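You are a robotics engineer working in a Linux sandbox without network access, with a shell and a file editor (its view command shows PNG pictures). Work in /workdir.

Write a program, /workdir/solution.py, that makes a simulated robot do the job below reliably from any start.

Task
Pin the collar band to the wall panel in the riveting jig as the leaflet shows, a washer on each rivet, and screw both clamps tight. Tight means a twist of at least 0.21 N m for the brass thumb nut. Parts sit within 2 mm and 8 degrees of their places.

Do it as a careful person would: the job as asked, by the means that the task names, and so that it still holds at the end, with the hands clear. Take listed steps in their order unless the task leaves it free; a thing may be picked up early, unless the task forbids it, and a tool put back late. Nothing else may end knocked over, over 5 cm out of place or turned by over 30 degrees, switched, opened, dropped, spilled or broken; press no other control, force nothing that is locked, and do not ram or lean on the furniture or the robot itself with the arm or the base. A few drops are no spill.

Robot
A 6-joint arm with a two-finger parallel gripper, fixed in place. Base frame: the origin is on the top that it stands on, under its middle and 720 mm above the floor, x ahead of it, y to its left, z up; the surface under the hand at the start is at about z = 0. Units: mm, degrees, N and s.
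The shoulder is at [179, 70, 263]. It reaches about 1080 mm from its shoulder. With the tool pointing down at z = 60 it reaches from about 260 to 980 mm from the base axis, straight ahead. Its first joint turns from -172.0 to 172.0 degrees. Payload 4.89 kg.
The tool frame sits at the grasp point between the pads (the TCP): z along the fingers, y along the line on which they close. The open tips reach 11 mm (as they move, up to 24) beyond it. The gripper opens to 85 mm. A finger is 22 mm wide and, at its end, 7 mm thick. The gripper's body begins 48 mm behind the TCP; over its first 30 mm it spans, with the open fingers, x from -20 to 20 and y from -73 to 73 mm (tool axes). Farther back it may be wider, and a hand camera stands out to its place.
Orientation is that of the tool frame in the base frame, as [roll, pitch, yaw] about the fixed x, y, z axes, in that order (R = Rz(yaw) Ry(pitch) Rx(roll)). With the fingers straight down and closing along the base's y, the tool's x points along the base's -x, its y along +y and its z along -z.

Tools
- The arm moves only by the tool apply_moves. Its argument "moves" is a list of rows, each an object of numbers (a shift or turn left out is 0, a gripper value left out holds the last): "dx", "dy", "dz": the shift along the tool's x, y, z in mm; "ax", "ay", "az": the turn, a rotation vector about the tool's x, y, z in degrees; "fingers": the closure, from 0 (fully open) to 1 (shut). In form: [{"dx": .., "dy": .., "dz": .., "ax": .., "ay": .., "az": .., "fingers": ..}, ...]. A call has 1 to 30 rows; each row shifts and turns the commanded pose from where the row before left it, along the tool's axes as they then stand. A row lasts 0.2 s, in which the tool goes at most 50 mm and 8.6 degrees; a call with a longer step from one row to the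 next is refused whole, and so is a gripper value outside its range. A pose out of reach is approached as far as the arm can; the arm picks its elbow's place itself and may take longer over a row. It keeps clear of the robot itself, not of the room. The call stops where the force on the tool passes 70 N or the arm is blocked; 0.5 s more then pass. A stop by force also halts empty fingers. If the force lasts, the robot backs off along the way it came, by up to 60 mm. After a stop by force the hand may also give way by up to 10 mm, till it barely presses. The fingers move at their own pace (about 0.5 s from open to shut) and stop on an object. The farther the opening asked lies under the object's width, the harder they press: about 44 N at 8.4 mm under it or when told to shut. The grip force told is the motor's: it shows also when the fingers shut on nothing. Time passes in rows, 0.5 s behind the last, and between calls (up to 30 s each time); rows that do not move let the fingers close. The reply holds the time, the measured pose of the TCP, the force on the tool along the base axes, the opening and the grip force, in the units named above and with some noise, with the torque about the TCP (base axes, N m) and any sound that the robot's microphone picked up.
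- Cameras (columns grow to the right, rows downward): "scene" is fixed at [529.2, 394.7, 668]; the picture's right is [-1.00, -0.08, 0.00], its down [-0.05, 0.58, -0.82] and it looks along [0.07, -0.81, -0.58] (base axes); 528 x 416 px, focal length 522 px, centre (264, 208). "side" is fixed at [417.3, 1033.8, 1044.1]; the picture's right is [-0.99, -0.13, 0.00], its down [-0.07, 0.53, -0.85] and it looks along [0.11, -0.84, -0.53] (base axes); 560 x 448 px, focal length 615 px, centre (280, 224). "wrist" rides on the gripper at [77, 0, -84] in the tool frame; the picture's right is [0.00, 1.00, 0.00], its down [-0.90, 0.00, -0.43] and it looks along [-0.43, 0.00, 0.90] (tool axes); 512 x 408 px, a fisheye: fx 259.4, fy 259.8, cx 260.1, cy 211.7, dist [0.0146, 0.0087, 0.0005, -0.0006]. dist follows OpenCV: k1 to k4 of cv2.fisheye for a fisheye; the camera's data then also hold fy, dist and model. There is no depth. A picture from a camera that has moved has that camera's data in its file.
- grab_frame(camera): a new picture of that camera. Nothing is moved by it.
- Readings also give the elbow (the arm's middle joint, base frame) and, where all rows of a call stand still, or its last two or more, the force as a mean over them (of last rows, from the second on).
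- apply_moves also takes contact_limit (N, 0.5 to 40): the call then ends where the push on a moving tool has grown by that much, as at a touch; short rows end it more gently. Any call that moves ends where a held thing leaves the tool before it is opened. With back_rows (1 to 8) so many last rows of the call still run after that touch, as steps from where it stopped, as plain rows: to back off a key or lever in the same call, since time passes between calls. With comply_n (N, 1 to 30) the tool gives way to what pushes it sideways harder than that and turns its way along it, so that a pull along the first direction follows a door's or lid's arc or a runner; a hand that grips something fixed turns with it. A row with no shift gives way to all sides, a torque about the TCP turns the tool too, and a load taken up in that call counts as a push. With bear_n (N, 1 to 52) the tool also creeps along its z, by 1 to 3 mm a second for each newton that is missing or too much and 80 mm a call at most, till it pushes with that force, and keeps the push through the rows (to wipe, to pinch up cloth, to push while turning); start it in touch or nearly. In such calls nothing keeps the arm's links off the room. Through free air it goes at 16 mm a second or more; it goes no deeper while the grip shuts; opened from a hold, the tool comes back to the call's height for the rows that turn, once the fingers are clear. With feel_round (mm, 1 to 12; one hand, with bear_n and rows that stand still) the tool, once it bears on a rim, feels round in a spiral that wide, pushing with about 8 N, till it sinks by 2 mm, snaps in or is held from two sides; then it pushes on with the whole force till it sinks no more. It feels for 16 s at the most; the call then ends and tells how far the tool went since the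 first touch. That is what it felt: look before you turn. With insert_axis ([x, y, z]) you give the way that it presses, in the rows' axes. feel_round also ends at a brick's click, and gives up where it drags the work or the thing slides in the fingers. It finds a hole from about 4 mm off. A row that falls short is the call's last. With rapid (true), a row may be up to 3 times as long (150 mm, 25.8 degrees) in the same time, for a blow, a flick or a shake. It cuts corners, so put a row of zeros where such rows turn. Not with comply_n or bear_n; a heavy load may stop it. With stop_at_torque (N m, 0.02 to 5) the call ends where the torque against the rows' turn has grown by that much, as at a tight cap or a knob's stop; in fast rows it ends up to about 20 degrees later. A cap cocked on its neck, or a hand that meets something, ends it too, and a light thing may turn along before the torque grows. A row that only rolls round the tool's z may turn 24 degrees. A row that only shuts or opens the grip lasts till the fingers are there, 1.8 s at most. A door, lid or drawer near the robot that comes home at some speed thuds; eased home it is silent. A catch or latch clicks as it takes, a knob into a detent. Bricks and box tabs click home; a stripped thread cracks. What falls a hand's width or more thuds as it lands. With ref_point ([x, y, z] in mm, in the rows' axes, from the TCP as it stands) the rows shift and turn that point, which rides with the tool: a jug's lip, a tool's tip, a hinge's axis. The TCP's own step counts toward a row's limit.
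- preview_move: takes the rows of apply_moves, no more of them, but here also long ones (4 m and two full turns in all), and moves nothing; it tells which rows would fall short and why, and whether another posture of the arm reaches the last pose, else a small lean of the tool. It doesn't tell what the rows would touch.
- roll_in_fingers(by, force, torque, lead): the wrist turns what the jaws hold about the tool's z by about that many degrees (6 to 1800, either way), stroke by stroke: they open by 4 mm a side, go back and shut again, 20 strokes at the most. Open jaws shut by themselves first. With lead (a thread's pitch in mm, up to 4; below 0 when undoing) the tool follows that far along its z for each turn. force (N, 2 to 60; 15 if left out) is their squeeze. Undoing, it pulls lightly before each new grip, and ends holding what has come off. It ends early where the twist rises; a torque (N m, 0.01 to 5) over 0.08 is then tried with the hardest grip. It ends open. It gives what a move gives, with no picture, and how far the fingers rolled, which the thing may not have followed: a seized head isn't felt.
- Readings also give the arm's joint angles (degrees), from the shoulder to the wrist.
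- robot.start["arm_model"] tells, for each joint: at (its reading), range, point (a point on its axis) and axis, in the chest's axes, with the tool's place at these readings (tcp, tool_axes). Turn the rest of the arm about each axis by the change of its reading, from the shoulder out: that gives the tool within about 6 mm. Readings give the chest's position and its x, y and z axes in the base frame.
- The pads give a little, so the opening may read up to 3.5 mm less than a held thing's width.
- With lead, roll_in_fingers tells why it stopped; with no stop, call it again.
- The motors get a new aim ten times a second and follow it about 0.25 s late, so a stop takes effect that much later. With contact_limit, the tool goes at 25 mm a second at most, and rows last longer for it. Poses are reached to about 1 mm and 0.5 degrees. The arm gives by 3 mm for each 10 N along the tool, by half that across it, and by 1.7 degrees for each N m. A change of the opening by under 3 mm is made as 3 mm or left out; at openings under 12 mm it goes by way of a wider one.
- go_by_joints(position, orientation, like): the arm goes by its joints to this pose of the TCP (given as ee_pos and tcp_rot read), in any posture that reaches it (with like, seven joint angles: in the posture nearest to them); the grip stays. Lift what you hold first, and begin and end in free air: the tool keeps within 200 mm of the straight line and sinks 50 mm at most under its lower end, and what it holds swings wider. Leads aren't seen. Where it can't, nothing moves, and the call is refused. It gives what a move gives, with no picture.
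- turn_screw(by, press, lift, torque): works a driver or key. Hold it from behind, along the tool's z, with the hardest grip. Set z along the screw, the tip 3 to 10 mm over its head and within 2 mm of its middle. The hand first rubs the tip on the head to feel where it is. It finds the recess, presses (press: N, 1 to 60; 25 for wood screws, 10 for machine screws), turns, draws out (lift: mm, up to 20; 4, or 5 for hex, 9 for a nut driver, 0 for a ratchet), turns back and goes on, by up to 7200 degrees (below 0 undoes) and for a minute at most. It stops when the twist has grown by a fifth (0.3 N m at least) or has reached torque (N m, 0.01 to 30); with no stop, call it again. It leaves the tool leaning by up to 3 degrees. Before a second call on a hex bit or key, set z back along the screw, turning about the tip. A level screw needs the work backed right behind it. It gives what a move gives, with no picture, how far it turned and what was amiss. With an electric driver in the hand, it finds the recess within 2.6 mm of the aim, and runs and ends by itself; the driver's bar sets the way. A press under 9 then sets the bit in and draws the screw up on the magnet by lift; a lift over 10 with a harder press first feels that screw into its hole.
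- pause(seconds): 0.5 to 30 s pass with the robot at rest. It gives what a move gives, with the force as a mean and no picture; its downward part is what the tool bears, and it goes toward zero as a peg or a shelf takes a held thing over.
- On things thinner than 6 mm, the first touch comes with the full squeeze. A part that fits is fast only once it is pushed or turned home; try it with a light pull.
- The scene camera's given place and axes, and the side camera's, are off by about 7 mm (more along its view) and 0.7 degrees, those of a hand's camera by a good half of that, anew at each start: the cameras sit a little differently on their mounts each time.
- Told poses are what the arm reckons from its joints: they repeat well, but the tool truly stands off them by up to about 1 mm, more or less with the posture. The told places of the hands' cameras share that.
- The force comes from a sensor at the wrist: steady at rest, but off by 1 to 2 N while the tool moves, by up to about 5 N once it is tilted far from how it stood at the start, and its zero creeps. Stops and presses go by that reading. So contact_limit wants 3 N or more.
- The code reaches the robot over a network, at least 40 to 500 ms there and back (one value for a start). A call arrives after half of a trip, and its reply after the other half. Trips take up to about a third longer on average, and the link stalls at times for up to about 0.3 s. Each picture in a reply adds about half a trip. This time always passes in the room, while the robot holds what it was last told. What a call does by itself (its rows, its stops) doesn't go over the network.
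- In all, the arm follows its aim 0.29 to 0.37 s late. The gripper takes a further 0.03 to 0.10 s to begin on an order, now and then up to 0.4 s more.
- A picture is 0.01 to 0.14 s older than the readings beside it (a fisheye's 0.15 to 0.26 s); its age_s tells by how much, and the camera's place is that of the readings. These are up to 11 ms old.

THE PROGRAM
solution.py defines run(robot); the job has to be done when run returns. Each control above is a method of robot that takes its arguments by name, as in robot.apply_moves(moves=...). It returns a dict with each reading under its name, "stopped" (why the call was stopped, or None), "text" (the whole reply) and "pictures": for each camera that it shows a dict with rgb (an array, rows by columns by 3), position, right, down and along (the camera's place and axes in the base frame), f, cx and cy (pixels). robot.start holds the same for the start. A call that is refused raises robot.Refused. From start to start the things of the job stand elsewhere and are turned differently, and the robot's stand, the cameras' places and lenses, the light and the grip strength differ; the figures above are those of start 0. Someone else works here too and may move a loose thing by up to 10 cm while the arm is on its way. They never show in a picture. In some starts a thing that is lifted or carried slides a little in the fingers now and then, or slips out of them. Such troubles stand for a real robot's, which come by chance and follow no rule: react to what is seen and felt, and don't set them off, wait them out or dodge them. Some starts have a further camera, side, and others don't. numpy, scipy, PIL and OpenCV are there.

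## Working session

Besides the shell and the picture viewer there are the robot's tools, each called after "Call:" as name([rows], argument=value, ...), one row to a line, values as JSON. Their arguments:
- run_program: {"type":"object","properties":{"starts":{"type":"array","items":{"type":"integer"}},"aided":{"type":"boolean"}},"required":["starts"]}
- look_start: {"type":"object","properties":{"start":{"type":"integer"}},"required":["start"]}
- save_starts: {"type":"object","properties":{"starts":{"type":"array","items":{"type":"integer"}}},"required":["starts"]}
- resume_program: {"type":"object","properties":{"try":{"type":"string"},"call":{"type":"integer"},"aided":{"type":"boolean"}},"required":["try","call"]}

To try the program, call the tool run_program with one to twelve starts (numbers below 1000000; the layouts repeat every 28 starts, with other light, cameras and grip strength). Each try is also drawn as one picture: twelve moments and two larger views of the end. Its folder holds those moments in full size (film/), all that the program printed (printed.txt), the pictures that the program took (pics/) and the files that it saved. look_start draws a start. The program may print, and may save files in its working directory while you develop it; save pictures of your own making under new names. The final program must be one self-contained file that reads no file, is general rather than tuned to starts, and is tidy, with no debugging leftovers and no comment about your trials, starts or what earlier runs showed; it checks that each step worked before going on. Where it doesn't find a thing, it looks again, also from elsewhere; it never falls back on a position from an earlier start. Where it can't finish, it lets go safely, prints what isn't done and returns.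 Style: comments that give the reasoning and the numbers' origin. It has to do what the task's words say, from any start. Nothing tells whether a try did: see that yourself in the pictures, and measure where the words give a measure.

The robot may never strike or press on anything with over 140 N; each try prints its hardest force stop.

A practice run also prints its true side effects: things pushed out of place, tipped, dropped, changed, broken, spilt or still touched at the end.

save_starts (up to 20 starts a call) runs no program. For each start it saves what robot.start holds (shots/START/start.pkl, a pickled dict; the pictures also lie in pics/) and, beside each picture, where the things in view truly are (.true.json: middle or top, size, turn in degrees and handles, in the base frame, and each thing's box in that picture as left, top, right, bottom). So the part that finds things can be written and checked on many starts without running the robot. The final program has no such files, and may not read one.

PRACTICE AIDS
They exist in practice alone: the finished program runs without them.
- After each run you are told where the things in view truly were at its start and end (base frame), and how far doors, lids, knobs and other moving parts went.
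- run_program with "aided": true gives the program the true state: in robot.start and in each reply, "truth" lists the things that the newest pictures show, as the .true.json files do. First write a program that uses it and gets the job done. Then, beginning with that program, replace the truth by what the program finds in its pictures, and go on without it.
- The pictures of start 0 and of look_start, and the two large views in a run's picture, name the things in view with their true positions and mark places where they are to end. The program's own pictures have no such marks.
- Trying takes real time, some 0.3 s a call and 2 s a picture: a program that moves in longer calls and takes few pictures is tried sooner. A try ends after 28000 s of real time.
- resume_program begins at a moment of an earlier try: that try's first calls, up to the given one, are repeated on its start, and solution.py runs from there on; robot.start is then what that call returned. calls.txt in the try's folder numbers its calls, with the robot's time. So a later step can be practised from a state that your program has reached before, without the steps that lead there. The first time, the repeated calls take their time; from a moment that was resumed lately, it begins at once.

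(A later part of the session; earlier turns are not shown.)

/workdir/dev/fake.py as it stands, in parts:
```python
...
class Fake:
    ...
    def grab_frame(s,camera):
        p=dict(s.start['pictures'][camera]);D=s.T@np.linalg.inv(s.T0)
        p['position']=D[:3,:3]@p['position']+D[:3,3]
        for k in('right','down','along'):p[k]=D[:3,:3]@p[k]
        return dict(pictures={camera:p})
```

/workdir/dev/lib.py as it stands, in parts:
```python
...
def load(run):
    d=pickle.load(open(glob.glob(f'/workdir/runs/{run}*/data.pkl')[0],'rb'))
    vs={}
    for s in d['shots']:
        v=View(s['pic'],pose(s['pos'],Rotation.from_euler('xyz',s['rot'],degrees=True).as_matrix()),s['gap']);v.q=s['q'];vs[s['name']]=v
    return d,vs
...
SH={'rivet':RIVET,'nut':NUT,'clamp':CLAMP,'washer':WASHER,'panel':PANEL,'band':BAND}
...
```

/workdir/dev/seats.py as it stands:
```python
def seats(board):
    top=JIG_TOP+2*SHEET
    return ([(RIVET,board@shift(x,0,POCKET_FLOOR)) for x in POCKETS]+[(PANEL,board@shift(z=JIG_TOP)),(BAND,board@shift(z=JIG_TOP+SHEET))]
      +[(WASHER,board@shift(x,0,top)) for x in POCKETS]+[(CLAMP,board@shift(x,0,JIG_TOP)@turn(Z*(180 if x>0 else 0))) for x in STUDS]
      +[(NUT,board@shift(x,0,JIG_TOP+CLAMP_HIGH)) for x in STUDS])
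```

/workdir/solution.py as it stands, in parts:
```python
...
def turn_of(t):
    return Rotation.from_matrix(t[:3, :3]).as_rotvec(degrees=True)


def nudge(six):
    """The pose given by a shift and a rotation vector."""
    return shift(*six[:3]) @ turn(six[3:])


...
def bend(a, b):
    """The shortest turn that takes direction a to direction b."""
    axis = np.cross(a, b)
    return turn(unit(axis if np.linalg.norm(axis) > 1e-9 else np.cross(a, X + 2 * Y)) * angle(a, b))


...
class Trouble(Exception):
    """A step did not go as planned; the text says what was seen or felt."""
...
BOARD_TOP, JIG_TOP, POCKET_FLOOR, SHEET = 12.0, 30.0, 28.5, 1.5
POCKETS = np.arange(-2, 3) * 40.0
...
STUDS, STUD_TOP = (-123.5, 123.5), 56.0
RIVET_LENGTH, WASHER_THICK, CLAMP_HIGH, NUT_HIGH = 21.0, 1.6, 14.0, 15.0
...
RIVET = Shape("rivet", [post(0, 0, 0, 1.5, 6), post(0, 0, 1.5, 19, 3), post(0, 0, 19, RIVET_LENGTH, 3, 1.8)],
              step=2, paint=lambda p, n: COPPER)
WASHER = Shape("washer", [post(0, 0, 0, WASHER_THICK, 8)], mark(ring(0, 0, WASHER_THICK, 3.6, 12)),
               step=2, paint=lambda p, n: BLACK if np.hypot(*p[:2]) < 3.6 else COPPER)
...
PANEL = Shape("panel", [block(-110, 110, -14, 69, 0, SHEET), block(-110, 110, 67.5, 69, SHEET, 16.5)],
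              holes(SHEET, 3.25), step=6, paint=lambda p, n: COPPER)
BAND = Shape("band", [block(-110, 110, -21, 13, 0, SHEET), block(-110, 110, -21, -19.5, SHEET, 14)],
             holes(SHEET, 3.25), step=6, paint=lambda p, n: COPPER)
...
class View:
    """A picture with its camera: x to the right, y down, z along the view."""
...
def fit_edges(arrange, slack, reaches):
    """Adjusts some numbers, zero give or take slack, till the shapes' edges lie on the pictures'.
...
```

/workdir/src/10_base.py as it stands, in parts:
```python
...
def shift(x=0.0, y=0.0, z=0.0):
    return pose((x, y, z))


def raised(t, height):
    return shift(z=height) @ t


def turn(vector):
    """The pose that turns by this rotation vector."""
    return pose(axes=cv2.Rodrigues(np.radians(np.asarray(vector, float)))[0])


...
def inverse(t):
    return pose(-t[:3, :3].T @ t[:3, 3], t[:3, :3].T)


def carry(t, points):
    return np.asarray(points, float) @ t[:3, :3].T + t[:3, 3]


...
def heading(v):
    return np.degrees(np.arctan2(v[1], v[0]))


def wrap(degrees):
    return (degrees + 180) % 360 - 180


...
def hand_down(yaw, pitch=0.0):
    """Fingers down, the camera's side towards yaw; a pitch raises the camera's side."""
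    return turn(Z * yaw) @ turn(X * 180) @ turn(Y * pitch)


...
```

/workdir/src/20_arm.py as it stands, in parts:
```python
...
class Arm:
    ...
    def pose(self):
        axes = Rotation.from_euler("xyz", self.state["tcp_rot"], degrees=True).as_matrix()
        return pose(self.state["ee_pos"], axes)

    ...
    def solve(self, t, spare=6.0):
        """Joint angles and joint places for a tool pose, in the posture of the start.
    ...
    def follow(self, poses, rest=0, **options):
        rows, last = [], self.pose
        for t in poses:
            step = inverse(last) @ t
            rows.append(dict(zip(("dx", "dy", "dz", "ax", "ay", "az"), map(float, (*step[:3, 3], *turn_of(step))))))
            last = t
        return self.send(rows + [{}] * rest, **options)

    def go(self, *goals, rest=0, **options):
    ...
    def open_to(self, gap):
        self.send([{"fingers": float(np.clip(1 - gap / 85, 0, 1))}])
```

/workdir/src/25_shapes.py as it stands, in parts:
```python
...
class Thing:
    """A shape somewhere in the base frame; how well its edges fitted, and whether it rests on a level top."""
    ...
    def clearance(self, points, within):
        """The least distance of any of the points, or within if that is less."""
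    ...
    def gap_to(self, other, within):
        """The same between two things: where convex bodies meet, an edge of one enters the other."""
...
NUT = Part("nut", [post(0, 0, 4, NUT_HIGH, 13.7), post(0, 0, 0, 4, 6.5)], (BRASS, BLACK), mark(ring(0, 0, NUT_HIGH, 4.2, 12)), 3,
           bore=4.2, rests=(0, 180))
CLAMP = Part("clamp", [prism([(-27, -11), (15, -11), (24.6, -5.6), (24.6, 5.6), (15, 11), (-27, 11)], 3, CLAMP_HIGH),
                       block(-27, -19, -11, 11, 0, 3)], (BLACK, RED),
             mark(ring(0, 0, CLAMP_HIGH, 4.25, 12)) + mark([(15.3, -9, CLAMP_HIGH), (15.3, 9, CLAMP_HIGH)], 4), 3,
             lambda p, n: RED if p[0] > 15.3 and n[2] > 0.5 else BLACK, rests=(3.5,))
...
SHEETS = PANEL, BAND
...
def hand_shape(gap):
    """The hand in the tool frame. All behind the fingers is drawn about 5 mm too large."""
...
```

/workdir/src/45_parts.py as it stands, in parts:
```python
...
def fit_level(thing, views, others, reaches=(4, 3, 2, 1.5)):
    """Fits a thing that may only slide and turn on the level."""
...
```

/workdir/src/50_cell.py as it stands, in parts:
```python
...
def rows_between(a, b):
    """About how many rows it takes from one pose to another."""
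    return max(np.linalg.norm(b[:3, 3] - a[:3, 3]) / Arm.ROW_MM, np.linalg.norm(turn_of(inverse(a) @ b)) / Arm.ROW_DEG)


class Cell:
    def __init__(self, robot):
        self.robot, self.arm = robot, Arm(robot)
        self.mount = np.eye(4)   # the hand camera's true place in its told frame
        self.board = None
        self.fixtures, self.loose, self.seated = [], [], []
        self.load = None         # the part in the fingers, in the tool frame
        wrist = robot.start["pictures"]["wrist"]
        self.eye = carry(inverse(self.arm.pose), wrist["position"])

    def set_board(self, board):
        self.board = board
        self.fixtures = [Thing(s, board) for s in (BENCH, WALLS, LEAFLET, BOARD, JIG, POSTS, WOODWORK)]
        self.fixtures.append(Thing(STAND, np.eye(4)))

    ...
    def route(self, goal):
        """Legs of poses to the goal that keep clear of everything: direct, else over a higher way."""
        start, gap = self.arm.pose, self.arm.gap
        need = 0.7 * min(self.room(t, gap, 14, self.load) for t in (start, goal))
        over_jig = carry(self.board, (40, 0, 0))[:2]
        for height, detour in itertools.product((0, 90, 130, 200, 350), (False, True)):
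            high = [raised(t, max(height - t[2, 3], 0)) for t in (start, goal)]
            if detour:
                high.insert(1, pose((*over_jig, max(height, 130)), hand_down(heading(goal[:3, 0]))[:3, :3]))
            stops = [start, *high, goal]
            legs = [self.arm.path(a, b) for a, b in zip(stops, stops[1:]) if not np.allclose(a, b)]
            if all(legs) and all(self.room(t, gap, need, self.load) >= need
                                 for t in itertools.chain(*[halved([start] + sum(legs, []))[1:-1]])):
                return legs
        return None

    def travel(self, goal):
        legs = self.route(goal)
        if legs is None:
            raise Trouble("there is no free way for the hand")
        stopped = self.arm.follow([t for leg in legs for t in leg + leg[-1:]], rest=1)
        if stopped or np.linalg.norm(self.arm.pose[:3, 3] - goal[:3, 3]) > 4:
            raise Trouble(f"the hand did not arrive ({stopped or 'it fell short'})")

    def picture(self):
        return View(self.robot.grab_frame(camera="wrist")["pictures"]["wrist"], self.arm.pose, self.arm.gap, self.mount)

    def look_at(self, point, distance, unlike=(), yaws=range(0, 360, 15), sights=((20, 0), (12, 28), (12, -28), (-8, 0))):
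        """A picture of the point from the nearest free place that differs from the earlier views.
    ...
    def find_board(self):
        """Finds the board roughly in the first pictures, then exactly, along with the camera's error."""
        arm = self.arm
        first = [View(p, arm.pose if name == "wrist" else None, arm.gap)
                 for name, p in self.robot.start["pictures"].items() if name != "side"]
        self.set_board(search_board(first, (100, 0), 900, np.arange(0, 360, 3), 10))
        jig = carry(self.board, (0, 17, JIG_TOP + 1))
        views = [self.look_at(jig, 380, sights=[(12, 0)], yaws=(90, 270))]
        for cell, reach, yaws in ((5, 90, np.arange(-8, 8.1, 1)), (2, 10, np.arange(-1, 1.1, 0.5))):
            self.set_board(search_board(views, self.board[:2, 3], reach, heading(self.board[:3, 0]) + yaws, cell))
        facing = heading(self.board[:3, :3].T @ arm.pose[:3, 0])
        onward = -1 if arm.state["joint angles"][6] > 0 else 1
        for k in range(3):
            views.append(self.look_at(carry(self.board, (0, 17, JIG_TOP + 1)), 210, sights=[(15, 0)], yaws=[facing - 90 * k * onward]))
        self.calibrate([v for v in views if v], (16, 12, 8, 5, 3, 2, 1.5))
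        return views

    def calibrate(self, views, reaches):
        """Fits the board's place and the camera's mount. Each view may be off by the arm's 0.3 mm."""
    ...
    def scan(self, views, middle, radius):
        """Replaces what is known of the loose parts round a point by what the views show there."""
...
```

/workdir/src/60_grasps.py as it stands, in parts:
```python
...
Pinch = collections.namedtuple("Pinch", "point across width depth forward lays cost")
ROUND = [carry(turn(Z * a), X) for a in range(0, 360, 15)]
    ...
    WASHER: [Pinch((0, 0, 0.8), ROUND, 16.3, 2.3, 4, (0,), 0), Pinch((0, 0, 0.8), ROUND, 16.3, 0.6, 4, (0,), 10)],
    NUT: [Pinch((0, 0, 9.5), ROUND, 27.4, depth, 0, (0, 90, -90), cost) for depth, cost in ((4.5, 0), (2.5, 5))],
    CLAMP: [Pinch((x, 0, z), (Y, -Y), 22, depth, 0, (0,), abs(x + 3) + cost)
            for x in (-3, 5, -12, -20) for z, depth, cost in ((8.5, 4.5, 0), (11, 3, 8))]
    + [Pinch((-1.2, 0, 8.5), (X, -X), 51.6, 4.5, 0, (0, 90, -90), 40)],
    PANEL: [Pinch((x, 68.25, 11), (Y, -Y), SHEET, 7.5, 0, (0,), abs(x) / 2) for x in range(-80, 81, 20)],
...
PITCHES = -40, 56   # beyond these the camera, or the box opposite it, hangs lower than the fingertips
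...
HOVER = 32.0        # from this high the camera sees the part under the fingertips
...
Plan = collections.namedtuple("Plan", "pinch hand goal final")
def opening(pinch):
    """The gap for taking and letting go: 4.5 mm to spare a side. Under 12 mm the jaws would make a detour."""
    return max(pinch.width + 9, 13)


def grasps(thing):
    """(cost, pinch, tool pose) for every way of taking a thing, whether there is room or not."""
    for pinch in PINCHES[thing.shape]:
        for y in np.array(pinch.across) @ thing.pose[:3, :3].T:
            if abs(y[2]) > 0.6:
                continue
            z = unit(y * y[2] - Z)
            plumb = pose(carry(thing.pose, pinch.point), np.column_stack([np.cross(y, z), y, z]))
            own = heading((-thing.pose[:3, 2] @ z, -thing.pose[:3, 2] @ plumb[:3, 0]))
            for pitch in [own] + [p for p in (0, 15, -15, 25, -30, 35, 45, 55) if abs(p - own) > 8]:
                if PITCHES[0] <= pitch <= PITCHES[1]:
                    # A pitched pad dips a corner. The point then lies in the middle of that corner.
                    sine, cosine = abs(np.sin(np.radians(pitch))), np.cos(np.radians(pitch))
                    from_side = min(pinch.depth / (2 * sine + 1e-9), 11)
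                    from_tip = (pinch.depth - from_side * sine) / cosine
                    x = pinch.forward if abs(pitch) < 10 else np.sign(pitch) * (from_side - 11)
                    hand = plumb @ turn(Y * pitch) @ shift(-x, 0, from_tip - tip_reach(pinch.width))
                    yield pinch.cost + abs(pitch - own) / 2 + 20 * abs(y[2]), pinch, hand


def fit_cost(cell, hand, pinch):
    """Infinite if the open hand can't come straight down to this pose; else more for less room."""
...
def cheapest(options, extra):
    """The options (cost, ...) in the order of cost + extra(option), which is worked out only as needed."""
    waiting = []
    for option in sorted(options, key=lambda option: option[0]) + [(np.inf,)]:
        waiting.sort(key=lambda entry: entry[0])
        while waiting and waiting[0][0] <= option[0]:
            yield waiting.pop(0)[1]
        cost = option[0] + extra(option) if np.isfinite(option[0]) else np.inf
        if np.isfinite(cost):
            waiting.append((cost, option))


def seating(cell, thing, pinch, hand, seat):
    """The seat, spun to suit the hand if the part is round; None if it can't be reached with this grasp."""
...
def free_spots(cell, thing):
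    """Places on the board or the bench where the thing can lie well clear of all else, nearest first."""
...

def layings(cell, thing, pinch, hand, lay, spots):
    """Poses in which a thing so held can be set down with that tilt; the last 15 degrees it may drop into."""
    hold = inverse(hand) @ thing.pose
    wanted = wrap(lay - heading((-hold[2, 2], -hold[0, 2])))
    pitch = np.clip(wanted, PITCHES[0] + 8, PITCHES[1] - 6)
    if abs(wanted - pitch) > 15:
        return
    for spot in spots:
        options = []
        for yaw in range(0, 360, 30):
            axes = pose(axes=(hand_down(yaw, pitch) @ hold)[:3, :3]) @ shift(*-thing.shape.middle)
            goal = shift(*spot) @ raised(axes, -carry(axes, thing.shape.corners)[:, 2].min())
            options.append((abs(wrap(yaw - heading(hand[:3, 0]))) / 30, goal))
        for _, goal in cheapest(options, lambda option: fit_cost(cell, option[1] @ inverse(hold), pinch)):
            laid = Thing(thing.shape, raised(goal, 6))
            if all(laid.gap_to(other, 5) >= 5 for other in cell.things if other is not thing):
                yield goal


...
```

```bash
cd /workdir && cat > tmp.py <<'EOF'
exec(open('dev/lib.py').read());exec(open('dev/seats.py').read());exec(open('dev/fake.py').read())
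import time
for run,sh,xy in (('010_start21',CLAMP,(168,199)),('010_start21',NUT,(-21,194)),('010_start12',NUT,(335,192))):
    L=pickle.load(open(f'v/{run}.pkl','rb'));cell=Cell(Fake(int(run.split('start')[1])%28));cell.set_board(L[-1])
    cell.loose=[Thing(SH[n],p,f,r) for n,p,f,r in L[:-1]]
    th=min(cell.loose,key=lambda t:np.linalg.norm(carry(inverse(cell.board),t.middle)[:2]-xy))
    B=inverse(cell.board)@th.pose
    print(run,th.shape.name,np.round(B[:3,3]),'x',np.round(B[:3,0],2),'z',np.round(B[:3,2],2),'near',[(t.shape.name,np.round(carry(inverse(cell.board),t.middle))) for t in cell.loose if t is not th and np.linalg.norm(t.middle-th.middle)<90])
    res=collections.Counter()
    for cost,pinch,hand in grasps(th):
        if cell.arm.solve(hand,12) is None or cell.arm.solve(raised(hand,52),12) is None: res['reach']+=1;continue
        if Thing(hand_shape(round(pinch.width + 1.6)), hand).clearance(carry(th.pose, th.shape.edge), 1)==0: res['shut']+=1;continue
        h=Thing(hand_shape(round(opening(pinch))),raised(hand,2))
        g=[(h.gap_to(o,4),o.shape.name) for o in cell.things];m=min(g)
        res[m[1] if m[0]<2 else 'ok p%d c%d'%(round(np.degrees(np.arcsin(hand[2,0])),-1),pinch.cost) if np.isfinite(fit_cost(cell,hand,pinch)) else 'other']+=1
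    print(dict(res),len(list(itertools.islice(free_spots(cell,th),12))))
EOF
OMP_NUM_THREADS=1 OPENBLAS_NUM_THREADS=1 timeout 100 python3 tmp.py 2>&1 | cut -c1-400 | head -20
```

```text
010_start21 clamp [169. 199.  -1.] x [ 0.99 -0.15 -0.06] z [ 0.06 -0.01  1.  ] near []
{'board': 143, 'other': 1} 12
010_start21 nut [-19. 188.   9.] x [-0.14  0.44 -0.89] z [-0.27  0.85  0.46] near []
{'reach': 42, 'board': 37, 'leaflet': 19, 'ok p0 c0': 1, 'ok p-10 c0': 1, 'ok p-30 c0': 1, 'bench': 10, 'ok p40 c0': 2, 'jig': 3, 'ok p10 c0': 1, 'ok p20 c0': 1, 'ok p30 c0': 1, 'other': 14, 'ok p-10 c5': 2, 'ok p-30 c5': 3, 'ok p0 c5': 1, 'ok p10 c5': 2, 'ok p20 c5': 3, 'ok p30 c5': 2, 'ok p40 c5': 3, 'ok p50 c5': 1} 12
010_start12 nut [336. 185.  13.] x [-0.    0.01 -1.  ] z [-0.16  0.99  0.01] near [('rivet', array([325., 147.,  22.]))]
{'bench': 16, 'board': 50, 'reach': 70, 'ok p10 c0': 1, 'ok p-30 c0': 2, 'ok p-10 c0': 1, 'ok p40 c0': 3, 'rivet': 5, 'ok p30 c0': 1, 'ok p10 c5': 2, 'ok p-10 c5': 2, 'ok p-30 c5': 2, 'ok p20 c5': 1, 'ok p40 c5': 3, 'ok p30 c5': 1} 12
```

```bash
cd /workdir && python3 - <<'EOF'
p='src/60_grasps.py';s=open(p).read()
a=s.index("def layings");
s=s[:a]+'''def laying(thing, pinch, hand, lay):
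    """How to set a thing so held on level ground with that tilt: (cost, the hand's pose over the spot).

    It may be let go up to 15 degrees short of that tilt and up to 4 mm high; else the cost is infinite."""
    hold = inverse(hand) @ thing.pose
    wanted = wrap(lay - heading((-hold[2, 2], -hold[0, 2])))
    pitch = np.clip(wanted, PITCHES[0] + 6, PITCHES[1] - 6)
    over = hand_down(0, pitch) @ shift(*-carry(hold, thing.shape.middle))
    lowest = carry(over @ hold, thing.shape.corners)[:, 2].min()
    drop = max(lowest + 0.5 - carry(over, hand_shape(round(pinch.width)).corners)[:, 2].min(), 0)
    cost = abs(wanted - pitch) + 4 * drop + 100 * (lay != 0) if abs(wanted - pitch) < 15 and drop < 4 else np.inf
    return cost, raised(over, drop - lowest)


def lying_places(cell, thing, pinch, hand, over, spots):
    """The poses that the thing gets at those spots where the hand has room to set it down."""
    back = inverse(thing.pose) @ hand
    for spot in spots:
        options = [(abs(wrap(yaw - heading(hand[:3, 0]))) / 30, shift(*spot) @ turn(Z * yaw) @ over) for yaw in range(0, 360, 30)]
        for _, there in cheapest(options, lambda option: fit_cost(cell, option[1], pinch)):
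            lifted = Thing(thing.shape, raised(there @ inverse(back), 6))
            if all(lifted.gap_to(other, 5) >= 5 for other in cell.things if other is not thing):
                yield there @ inverse(back)


def plans(cell, thing, seat, ahead=False):
    """Ways to bring a thing on, best first: straight to its seat; else upright to a free spot, to be
    taken anew there; else on its side to a free spot from where it can be stood up."""
    options = [(cost + rows_between(cell.arm.pose, hand) / 6, pinch, hand) for cost, pinch, hand in grasps(thing)]
    if ahead:
        options = [option for option in options if np.isfinite(laying(thing, *option[1:], 0)[0])]
    usable = {}

    def kind(hand):
        """Grasps that differ only in a round part's spin lead to the same places."""
        return tuple(np.round((inverse(hand) @ thing.pose)[:3, 2 * thing.shape.round:] * 5).astype(int).flat)

    def extra(option):
        _, pinch, hand = option
        shut = Thing(hand_shape(round(pinch.width + 1.6)), hand)   # the pads must meet the part at the pinch alone
        if kind(hand) in usable or shut.clearance(carry(thing.pose, thing.shape.edge), 1) == 0:
            return np.inf
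        return fit_cost(cell, hand, pinch)

    for cost, (_, pinch, hand) in cheapest_with_cost(options, extra):
        if kind(hand) not in usable:
            usable[kind(hand)] = cost, pinch, hand
            goal = seating(cell, thing, pinch, hand, seat)
            if goal is not None:
                yield Plan(pinch, hand, goal, True)
    spots = list(itertools.islice(free_spots(cell, thing), 8))
    ways = [(cost + more, lay, pinch, hand, over) for cost, pinch, hand in usable.values()
            for lay in pinch.lays[:1 if ahead else None] for more, over in [laying(thing, pinch, hand, lay)] if np.isfinite(more)]
    for _, lay, pinch, hand, over in sorted(ways, key=lambda way: way[0])[:12]:
        for goal in itertools.islice(lying_places(cell, thing, pinch, hand, over, spots), 12):
            if lay == 0 or next(plans(cell, Thing(thing.shape, goal), seat, True), None):
                yield Plan(pinch, hand, goal, False)
                break
'''
s=s.replace("for cost, (_, pinch, hand) in cheapest_with_cost(options, extra):","for cost, pinch, hand in cheapest(options, extra):")
s=s.replace("            yield waiting.pop(0)[1]\n","            yield waiting.pop(0)\n").replace("waiting.append((cost, option))","waiting.append((cost, *option[1:]))")
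s=s.replace('''    """The options (cost, ...) in the order of cost + extra(option), which is worked out only as needed."""''','''    """The options (cost, ...) with extra(option) added, in order; that is worked out only as needed."""''')
s=s.replace('''    NUT: [Pinch((0, 0, 9.5), ROUND, 27.4, depth, 0, (0, 90, -90), cost) for depth, cost in ((4.5, 0), (2.5, 5))],''','''    NUT: [Pinch((0, 0, z), ROUND, 27.4, depth, 0, (0, 90, -90), cost)
          for z, depth, cost in ((9.5, 4.5, 0), (12, 4.5, 4), (9.5, 2.5, 5), (12, 2, 12))],''')
s=s.replace('''    + [Pinch((-1.2, 0, 8.5), (X, -X), 51.6, 4.5, 0, (0, 90, -90), 40)],''','''    + [Pinch((-1.2, 0, 8.5), (X, -X), 51.6, 4.5, forward, (0, 90, -90), 40 + abs(forward)) for forward in (0, 6, -6)],''')
s=s.replace("yield pinch.cost + abs(pitch - own) / 2 + 20 * abs(y[2]), pinch, hand","yield pinch.cost + abs(pitch - own) / 2 + max(-pitch, 0) / 2 + 20 * abs(y[2]), pinch, hand")
open(p,'w').write(s)
EOF
OMP_NUM_THREADS=1 OPENBLAS_NUM_THREADS=1 timeout 300 python3 dev/plantest.py 2>&1 | cut -c1-600 | tail -20
```

```text
009_start0 4s: rivet [100° c6 p0>0 2s] [100° c3 p55>-34 0s]; panel [0° c20 p15>15 0s]; band [0° c5 p-30>-30 0s]; no washer
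009_start5 5s: rivet [100° c6 p0>0 1s] [100° c3 p55>-34 1s]; panel [0° c10 p25>25 0s]; band [0° c5 p25>25 0s]; nut [53° c0 p25>-28 2s]
010_start3 3s: rivet NONE tilt 89 [362. 139.  17.]; band [0° c5 p15>15 0s]; clamp [21° c8 p14>19 0s]; clamp [11° c8 p7>0 0s]; nut [0° c0 p15>15 1s]
010_start22 4s: rivet [100° c6 p0>0 1s] [100° c3 p55>-34 1s]; band [0° c5 p15>15 0s]; clamp [12° c0 p12>0 0s]; clamp [3° c40 p15>15 0s]
010_start6 4s: rivet [100° c3 p45>45 1s] [100° c3 p55>-34 1s]; panel [0° c10 p25>25 0s]; band [0° c5 p25>25 0s]
010_start8 3s: no rivet; panel [0° c30 p15>15 0s]; band [0° c5 p-30>-30 0s]; clamp [8° c0 p8>0 0s]; nut [0° c0 p15>15 1s]
010_start21 4s: panel [0° c0 p45>45 0s]; band [0° c5 p25>25 0s]; clamp [3° c46 p0>0 0s]; nut [0° c0 p15>15 1s]; nut [63° c12 p0>50 1s]
010_start12 4s: rivet NONE tilt 160 [206.   6.  18.]; rivet NONE tilt 160 [206.   6.  18.]; rivet NONE tilt 160 [206.   6.  18.]; band [0° c5 p15>15 0s]; no washer; nut [89° c0 p15>16 1s] [90° c4 p-29>50 1s]
010_start1 2s: panel [0° c30 p15>15 0s]; band [0° c5 p-30>-30 0s]; clamp [31° c8 p-25>-25 0s]
010_start17 6s: rivet [100° c6 p0>0 3s] [100° c3 p55>-34 0s]; panel [0° c10 p25>25 0s]; band [0° c5 p25>25 0s]; clamp [3° c46 p0>0 0s]
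```

```bash
cd /workdir && python3 - <<'EOF'
p='src/50_cell.py';s=open(p).read()
s=s.replace("        for height, detour in itertools.product((0, 90, 130, 200, 350), (False, True)):","        far = np.linalg.norm((goal - start)[:2, 3]) > 70   # on long ways, pass over parts that are not known yet\n        for height, detour in itertools.product((85 * far, 105, 130, 200, 350), (False, True)):")
s=s.replace('''        self.calibrate([v for v in views if v], (16, 12, 8, 5, 3, 2, 1.5))
        return views
''','''        views = [view for view in views if view]
        self.calibrate(views, (16, 12, 8, 5, 3, 2, 1.5))
        around = self.survey()
        self.calibrate(views + around, (5, 3, 2, 1.5))
        self.scan(views[1:] + around, jig, 900)

    def survey(self, spots=SURVEY):
        """Pictures of the board and the bench round it."""
        views = []
        for x, y in spots:
            point = carry(self.board, (x, y, 20))
            views.append(self.look_at(point, 250, sights=[(8, 0)], yaws=(90, 270)) or self.look_at(point, 250))
        return [view for view in views if view]
''')
s=s.replace('''class Cell:
''','''SURVEY = (-300, 100), (-280, -40), (-60, -50), (170, -50), (360, -50), (360, 140), (170, 140), (-60, 140)


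class Cell:
''')
open(p,'w').write(s)
p='src/20_arm.py';s=open(p).read()
s+='''
    def lower(self, goal, row, limit):
        """Goes down in rows of that length till the pose or a touch. What the hand is off sideways
        is made good in the first row: alone, so small a step would be lost in the motors' dead band.
        Returns how much higher than the pose the hand ends."""
        height = self.pose[2, 3] - goal[2, 3]
        count = max(int(np.ceil(height / row - 0.2)), 1)
        self.follow([raised(goal, h) for h in np.linspace(height, 0, count + 1)[1:]], contact_limit=limit)
        return self.pose[2, 3] - goal[2, 3]

    def lift(self, height, row=8.0):
        start = self.pose
        return self.follow([raised(start, h) for h in np.linspace(0, height, int(height / row) + 2)[1:]])
'''
open(p,'w').write(s)
EOF
cat > src/70_handling.py <<'EOF'


# ---------------------------------------------------------------------------
# Handling one part
# ---------------------------------------------------------------------------

# How far above its seat a part meets what guides it: the pocket's rim, the rivets' tips, the stud's end.
def entry_height(shape, seat):
    guide = JIG_TOP if shape is RIVET else STUD_TOP if shape in (CLAMP, NUT) else POCKET_FLOOR + RIVET_LENGTH
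    return guide - seat[2, 3] - 3 * (shape is CLAMP)   # the clamp's hole begins 3 mm above its heel


class Hand(Cell):
    def inspect(self, thing):
        """The thing as close pictures from two sides show it, or three if it doesn't stand; None if it is gone."""
        views, sheet = [], thing.shape in SHEETS
        for count in range(3):
            views.append(self.look_at(thing.middle + 4 * Z, 215 if sheet else 160, views))
            views = [view for view in views if view]
            if count and views:
                found = self.scan(views, thing.middle, 110 if sheet else 35)
                same = [other for other in found if other.shape is thing.shape]
                if not same:
                    return None
                thing = min(same, key=lambda other: np.linalg.norm(other.middle - thing.middle))
                if thing.rests and thing.tilt < 10:
                    break
        return thing if views else None

    def confirm(self, thing, view):
        """The thing shifted on the level to where the view shows it."""
        others = [other for other in self.things if other is not thing]
        seen, share = fit_level(thing, [view], others, (4, 3, 2, 1.5))
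        note("confirm", np.round(seen.middle - thing.middle, 1), round(share, 2), round(thing.fit, 2))
        if share < 0.6 * thing.fit:
            raise Trouble(f"the {thing.shape.name} is no longer where it was")
        return seen

    def take(self, thing, plan):
        arm = self.arm
        arm.open_to(opening(plan.pinch))
        self.travel(raised(plan.hand, HOVER))
        seen = self.confirm(thing, self.picture("take", thing))
        hand = seen.pose @ inverse(thing.pose) @ plan.hand
        left = arm.lower(raised(hand, 4), 3, 6) + 4
        if left < 5:
            left = arm.lower(hand, 1, 4)
        note("down", round(left, 1), arm.state["stopped"], np.round((inverse(hand) @ arm.pose)[:3, 3], 1))
        if left > 1.8:
            raise Trouble(f"the fingers met something beside the {thing.shape.name}")
        off = (inverse(arm.pose) @ hand)[:3, 3] * (1, 0, 1)   # the pads centre the part along y
        arm.open_to(0)
        note("shut", arm.gap, arm.state["grasp_force"], arm.state["contact_force"])
        if not plan.pinch.width - 4 < arm.gap < plan.pinch.width + 2:
            raise Trouble(f"the fingers shut to {arm.gap:.0f} mm on the {thing.shape.name}")
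        self.loose.remove(thing)
        self.load = Thing(thing.shape, shift(*off) @ inverse(hand) @ seen.pose)
        stopped = arm.lift(HOVER)
        note("lifted", stopped, arm.gap, arm.state["contact_force"])

    def check_load(self, view, pinch):
        """Fits the part in the fingers. It can slide along the pads and swing about the closing line."""
        centre = shift(*carry(self.load.pose, pinch.point))

        def held(n):
            return Thing(self.load.shape, centre @ nudge(n) @ inverse(centre) @ self.load.pose)

        def arrange(n):
            return [(Thing(self.load.shape, view.hand @ held(n).pose), view, view.camera, self.things)]

        slack = (2, 1, 1, 3, 3, 1) if self.load.shape in SHEETS else (1.5, 0.3, 0.3, 1, 2, 0 if self.load.shape.round else 1)
        numbers, (share,) = fit_edges(arrange, slack, (5, 3, 2, 1.5))
        note("load", np.round(numbers, 2), round(share, 2))
        self.load = held(numbers)
        return share

    def anchor(self, view):
        """How far the jig stands off its reckoned place as this view sees it: the arm errs with its posture."""
        marks = self.fixtures[4:6]
        others = self.things + ([Thing(self.load.shape, view.hand @ self.load.pose)] if self.load else [])

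        def arrange(n):
            return [(Thing(t.shape, shift(*n) @ t.pose), view, view.camera, [o for o in others if o is not t]) for t in marks]

        numbers, shares = fit_edges(arrange, (0.6, 0.6, 0.3), (3, 2, 1.5))
        note("anchor", np.round(self.board[:3, :3].T @ numbers, 2), np.round(shares, 2))
        return shift(*numbers)

    def aim(self, goal):
        """The hand's pose that brings the load to the goal. A round load keeps the spin that it has."""
        if self.load.shape.round:
            now = self.arm.pose @ self.load.pose
            goal = pose(goal[:3, 3], (bend(now[:3, 2], goal[:3, 2]) @ now)[:3, :3])
        return goal @ inverse(self.load.pose)

    def release(self, pinch):
        self.arm.open_to(opening(pinch))
        thing, self.load = Thing(self.load.shape, self.arm.pose @ self.load.pose), None
        self.arm.lift(HOVER)
        return thing

    def set_down(self, plan):
        hand = plan.goal @ inverse(self.load.pose)
        self.travel(raised(hand, HOVER))
        self.arm.lower(raised(hand, 4), 4, 6)
        left = self.arm.lower(raised(hand, -1), 1, 3)
        note("set down", round(left - 1, 1), self.arm.state["stopped"])
        thing = self.release(plan.pinch)
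        self.loose.append(thing)
        return thing

    def insert(self, plan):
        arm, shape = self.arm, self.load.shape
        entry = entry_height(shape, plan.goal)
        self.travel(raised(plan.goal @ inverse(self.load.pose), entry + 9))
        for attempt in range(4):
            view = self.picture("insert", None)
            self.check_load(view, plan.pinch)
            hand = self.aim(self.anchor(view) @ plan.goal)
            arm.go(raised(hand, entry + 6))
            arm.lower(raised(hand, entry + 2.5), 1.8, 4)
            note("off", np.round(self.board[:3, :3].T @ (arm.pose - hand)[:3, 3], 2), np.round(turn_of(inverse(hand) @ arm.pose), 2))
            left = arm.lower(hand, 1, 4)
            note("in", round(left, 1), "of", entry, arm.state["stopped"], arm.state["contact_force"], arm.state["torque"])
            if left < max(entry - 5, 1) or shape is NUT:
                return
            arm.lift(entry + 9 - left)
        raise Trouble(f"the {shape.name} did not go on")

    def screw(self):
        for _ in range(8):
            z = self.arm.pose[2, 3]
            self.arm.state = self.robot.roll_in_fingers(by=720, force=15, torque=0.3, lead=1.25)
            note("roll", round(self.arm.pose[2, 3] - z, 1), self.arm.state["stopped"], self.arm.state["text"][-420:])
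            if self.arm.state["stopped"]:
                break

    def verify(self, shape, seat):
        view = self.picture("verify", Thing(shape, seat))
        offset = self.anchor(view)
        expected = Thing(shape, offset @ seat)
        seen, share = fit_level(expected, [view], self.things, (3, 2, 1.5))
        note("verify", np.round(self.board[:3, :3].T @ (seen.middle - expected.middle), 2), round(share, 2))


def seats(board):
    """The leaflet's steps in their order: each part and its pose when it is in place."""
    return ([(RIVET, board @ shift(x, 0, POCKET_FLOOR)) for x in POCKETS]
            + [(PANEL, board @ shift(z=JIG_TOP)), (BAND, board @ shift(z=JIG_TOP + SHEET))]
            + [(WASHER, board @ shift(x, 0, JIG_TOP + 2 * SHEET)) for x in POCKETS]
            + [(CLAMP, board @ shift(x, 0, JIG_TOP) @ turn(Z * heading((-x, 0)))) for x in STUDS]
            + [(NUT, board @ shift(x, 0, JIG_TOP + CLAMP_HIGH)) for x in STUDS])


def run(robot):
    cell = Hand(robot)
    cell.find_board()
    for shape, seat in seats(cell.board):
        thing = None
        for attempt in range(8):
            if thing is None:
                same = [t for t in cell.loose if t.shape is shape]
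                if not same:
                    cell.scan(cell.survey(), cell.board[:3, 3], 900)
                    continue
                thing = max(same, key=lambda t: t.fit + t.rests - t.tilt / 100)
            thing = cell.inspect(thing)
            if thing is None:
                note("gone")
                continue
            plan = next(plans(cell, thing, seat), None)
            note("==", shape.name, np.round(carry(inverse(cell.board), thing.middle), 1), round(thing.tilt), thing.info,
                 plan and (plan.final, plan.pinch.cost, round(np.degrees(np.arcsin(plan.hand[2, 0])))))
            try:
                cell.take(thing, plan)
            except Trouble as trouble:
                note("TROUBLE", trouble)
                cell.arm.open_to(opening(plan.pinch))
                cell.arm.lift(20)
                continue
            if not plan.final:
                thing = cell.set_down(plan)
                continue
            cell.insert(plan)
            if shape is NUT:
                cell.screw()
            cell.release(plan.pinch)
            cell.verify(shape, seat)
            cell.seated.append(Thing(shape, seat))
            break
EOF
cat > dev/trace.py <<'EOF'


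import pickle,time,traceback
LOG=[];SHOTS=[];CELL=[]
def note(*a):
    t=CELL[0].arm.state['time'] if CELL else 0
    LOG.append(f"{t:5.0f} p{len(SHOTS)} "+' '.join(str(x) for x in a).replace('np.float64','').replace('\n',' | '))
    open('log.txt','w').write('\n'.join(LOG)+'\n')
def _pack(t): return t and (t.shape.name,t.pose.copy())
def _picture(self,name='look',thing=None):
    if not CELL: CELL.append(self)
    g=self.robot.grab_frame(camera='wrist');p=g['pictures']['wrist']
    SHOTS.append(dict(name=name,pic=p,hand=self.arm.pose,gap=self.arm.gap,mount=self.mount,board=self.board,truth=g.get('truth'),thing=_pack(thing),
        load=_pack(self.load),loose=[_pack(t) for t in self.loose],seated=[_pack(t) for t in self.seated]))
    return View(p,self.arm.pose,self.arm.gap,self.mount)
Cell.picture=_picture
_run=run
def run(robot):
    np.set_printoptions(suppress=True,linewidth=200)
    t0=time.time()
    try: _run(robot)
    except Exception: note(traceback.format_exc()[-700:]);print(traceback.format_exc()[-300:])
    pickle.dump(SHOTS,open('shots.pkl','wb'))
    print('seated',len(CELL[0].seated),'sim',round(CELL[0].arm.state['time']),'real',round(time.time()-t0),'pics',len(SHOTS))
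EOF
cat > build.sh <<'EOF'
#!/bin/sh
cd /workdir && cat src/*.py $1 > solution.py && python3 -c "import ast;ast.parse(open('solution.py').read())" && (python3 -m pyflakes solution.py 2>/dev/null | head)
EOF
chmod +x build.sh; ./build.sh dev/trace.py
```

```text
(no output)
```

Call:
run_program(starts=[9,18,16], aided=true)

```text
start 9: the program ran to its end; ended at 430 s after 198 calls; force stops 0; side effects: none; picture: runs/011_start9/film.png
truly, at the start (base frame, mm): toothed wall panel middle [393.0, -142.0, 28.0], turned -90.0 degrees; lipped collar band middle [286.0, -142.0, 27.0], turned -90.0 degrees; flat-head rivet middle [438.0, -801.0, 23.0], turned -28.0 degrees; copper washer middle [290.0, -645.0, 25.0], turned -90.0 degrees; flat-head rivet middle [419.0, -570.0, 23.0], turned 149.0 degrees; copper washer middle [290.0, -691.0, 25.0], turned -90.0 degrees; flat-head rivet middle [337.0, -706.0, 23.0], turned -174.0 degrees; copper washer middle [290.0, -737.0, 25.0], turned -90.0 degrees; flat-head rivet middle [248.0, -638.0, 23.0], turned 48.0 degrees; copper washer middle [290.0, -783.0, 25.0], turned -90.0 degrees; flat-head rivet middle [197.0, -667.0, 23.0], turned 19.0 degrees; copper washer middle [290.0, -829.0, 25.0], turned -90.0 degrees; strap clamp middle [400.0, -632.0, 18.0], turned -142.0 degrees; strap clamp middle [443.0, -867.0, 14.0], turned -75.0 degrees; brass thumb nut middle [193.0, -404.0, 20.0], turned 120.0 degrees; brass thumb nut middle [425.0, -313.0, 20.0], turned -127.0 degrees
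truly, at the end (base frame, mm): toothed wall panel middle [313.0, -439.0, 38.0], turned -90.0 degrees; lipped collar band middle [280.0, -440.0, 38.0], turned -90.0 degrees; flat-head rivet middle [285.0, -520.0, 38.0], turned -38.0 degrees; copper washer middle [290.0, -645.0, 25.0], turned -90.0 degrees; flat-head rivet middle [285.0, -360.0, 38.0], turned 143.0 degrees; copper washer middle [290.0, -691.0, 25.0], turned -90.0 degrees; flat-head rivet middle [285.0, -480.0, 38.0], turned 172.0 degrees; copper washer middle [283.0, -415.0, 33.0], turned 154.0 degrees; flat-head rivet middle [285.0, -400.0, 38.0], turned 41.0 degrees; copper washer middle [290.0, -783.0, 25.0], turned -90.0 degrees; flat-head rivet middle [285.0, -440.0, 38.0], turned 15.0 degrees; copper washer middle [290.0, -829.0, 25.0], turned -90.0 degrees; strap clamp middle [400.0, -632.0, 18.0], turned -142.0 degrees; strap clamp middle [443.0, -867.0, 14.0], turned -75.0 degrees; brass thumb nut middle [193.0, -404.0, 20.0], turned 120.0 degrees; brass thumb nut middle [425.0, -313.0, 20.0], turned -127.0 degrees
^^^^^^^^^^^^^^^^^^^^^^^^^^^^^^^^^^^^^^^^^^
  File "solution.py", line 952, in travel
    raise Trouble(f"the hand did not arrive ({stopped or 'it fell short'})")
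<run_path>.Trouble: the hand did not arrive (stopped in row 13: the held thing left the tool; the commanded pose is now the measured one)

seated 7 sim 430 real 697 pics 63

start 18: the program ran to its end; ended at 527 s after 291 calls; force stops 0; side effects: none; picture: runs/011_start18/film.png
truly, at the start (base frame, mm): toothed wall panel middle [754.0, -743.0, 28.0], turned 135.0 degrees; lipped collar band middle [829.0, -667.0, 27.0], turned 135.0 degrees; flat-head rivet middle [325.0, -438.0, 11.0], turned 47.0 degrees; copper washer middle [470.0, -314.0, 25.0], turned 135.0 degrees; flat-head rivet middle [306.0, -387.0, 23.0], turned -155.0 degrees; copper washer middle [438.0, -282.0, 25.0], turned 135.0 degrees; flat-head rivet middle [632.0, -355.0, 23.0], turned 90.0 degrees; copper washer middle [405.0, -249.0, 25.0], turned 135.0 degrees; flat-head rivet middle [422.0, -215.0, 23.0], turned 138.0 degrees; copper washer middle [373.0, -217.0, 25.0], turned 135.0 degrees; flat-head rivet middle [270.0, -316.0, 23.0], turned 52.0 degrees; copper washer middle [340.0, -184.0, 25.0], turned 135.0 degrees; strap clamp middle [341.0, -348.0, 18.0], turned 64.0 degrees; strap clamp middle [223.0, -292.0, 18.0], turned -129.0 degrees; brass thumb nut middle [516.0, -613.0, 20.0], turned -42.0 degrees; brass thumb nut middle [557.0, -280.0, 20.0], turned -111.0 degrees
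truly, at the end (base frame, mm): toothed wall panel middle [601.0, -474.0, 38.0], turned 135.0 degrees; lipped collar band middle [624.0, -452.0, 38.0], turned 135.0 degrees; flat-head rivet middle [564.0, -398.0, 38.0], turned 53.0 degrees; copper washer middle [479.0, -315.0, 20.0], turned 72.0 degrees; flat-head rivet middle [620.0, -455.0, 38.0], turned -153.0 degrees; copper washer middle [440.0, -281.0, 25.0], turned 135.0 degrees; flat-head rivet middle [648.0, -483.0, 38.0], turned 97.0 degrees; copper washer middle [649.0, -483.0, 33.0], turned 53.0 degrees; flat-head rivet middle [677.0, -511.0, 38.0], turned 135.0 degrees; copper washer middle [351.0, -206.0, 13.0], turned 36.0 degrees; flat-head rivet middle [592.0, -426.0, 38.0], turned 48.0 degrees; copper washer middle [342.0, -183.0, 25.0], turned 135.0 degrees; strap clamp middle [342.0, -346.0, 18.0], turned 64.0 degrees; strap clamp middle [225.0, -290.0, 18.0], turned -129.0 degrees; brass thumb nut middle [517.0, -612.0, 20.0], turned -42.0 degrees; brass thumb nut middle [558.0, -280.0, 20.0], turned -111.0 degrees
 _run(robot)
         ~~~~^^^^^^^
  File "solution.py", line 1377, in run
    cell.take(thing, plan)
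    ~~~~~~~~~^^^^^^^^^^^^^
  File "solution.py", line 1243, in take
    arm.open_to(opening(plan.pinch))
                        ^^^^^^^^^^
AttributeError: 'NoneType' object has no attribute 'pinch'

seated 8 sim 527 real 969 pics 82

start 16: the program ran to its end; ended at 732 s after 387 calls; force stops 0; side effects: seam clamp is still touched; picture: runs/011_start16/film.png
truly, at the start (base frame, mm): toothed wall panel middle [393.0, -142.0, 28.0], turned -90.0 degrees; lipped collar band middle [286.0, -142.0, 27.0], turned -90.0 degrees; flat-head rivet middle [196.0, -393.0, 23.0], turned 87.0 degrees; copper washer middle [290.0, -645.0, 25.0], turned -90.0 degrees; flat-head rivet middle [204.0, -769.0, 23.0], turned -21.0 degrees; copper washer middle [290.0, -691.0, 25.0], turned -90.0 degrees; flat-head rivet middle [266.0, -867.0, 11.0], turned 146.0 degrees; copper washer middle [290.0, -737.0, 25.0], turned -90.0 degrees; flat-head rivet middle [405.0, -632.0, 23.0], turned -155.0 degrees; copper washer middle [290.0, -783.0, 25.0], turned -90.0 degrees; flat-head rivet middle [430.0, -731.0, 23.0], turned 42.0 degrees; copper washer middle [290.0, -829.0, 25.0], turned -90.0 degrees; strap clamp middle [463.0, -677.0, 18.0], turned 47.0 degrees; strap clamp middle [397.0, -820.0, 18.0], turned -22.0 degrees; brass thumb nut middle [234.0, -179.0, 20.0], turned -176.0 degrees; brass thumb nut middle [427.0, -579.0, 20.0], turned 163.0 degrees
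truly, at the end (base frame, mm): toothed wall panel middle [313.0, -440.0, 38.0], turned -90.0 degrees; lipped collar band middle [281.0, -441.0, 38.0], turned -90.0 degrees; flat-head rivet middle [285.0, -480.0, 38.0], turned 87.0 degrees; copper washer middle [285.0, -481.0, 33.0], turned -97.0 degrees; flat-head rivet middle [285.0, -360.0, 38.0], turned -22.0 degrees; copper washer middle [285.0, -400.0, 33.0], turned -67.0 degrees; flat-head rivet middle [286.0, -520.0, 38.0], turned 150.0 degrees; copper washer middle [285.0, -440.0, 33.0], turned -77.0 degrees; flat-head rivet middle [285.0, -440.0, 38.0], turned -157.0 degrees; copper washer middle [285.0, -360.0, 33.0], turned -136.0 degrees; flat-head rivet middle [285.0, -400.0, 38.0], turned 39.0 degrees; copper washer middle [283.0, -845.0, 13.0], turned 54.0 degrees; strap clamp middle [285.0, -564.0, 68.0], turned -89.0 degrees; strap clamp middle [285.0, -316.0, 37.0], turned 90.0 degrees; brass thumb nut middle [234.0, -179.0, 20.0], turned -176.0 degrees; brass thumb nut middle [427.0, -579.0, 20.0], turned 163.0 degrees
 "solution.py", line 1413, in run
    try: _run(robot)
         ~~~~^^^^^^^
  File "solution.py", line 1386, in run
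    cell.insert(plan)
    ~~~~~~~~~~~^^^^^^
  File "solution.py", line 1330, in insert
    raise Trouble(f"the {shape.name} did not go on")
<run_path>.Trouble: the clamp did not go on

seated 12 sim 732 real 1398 pics 105
```

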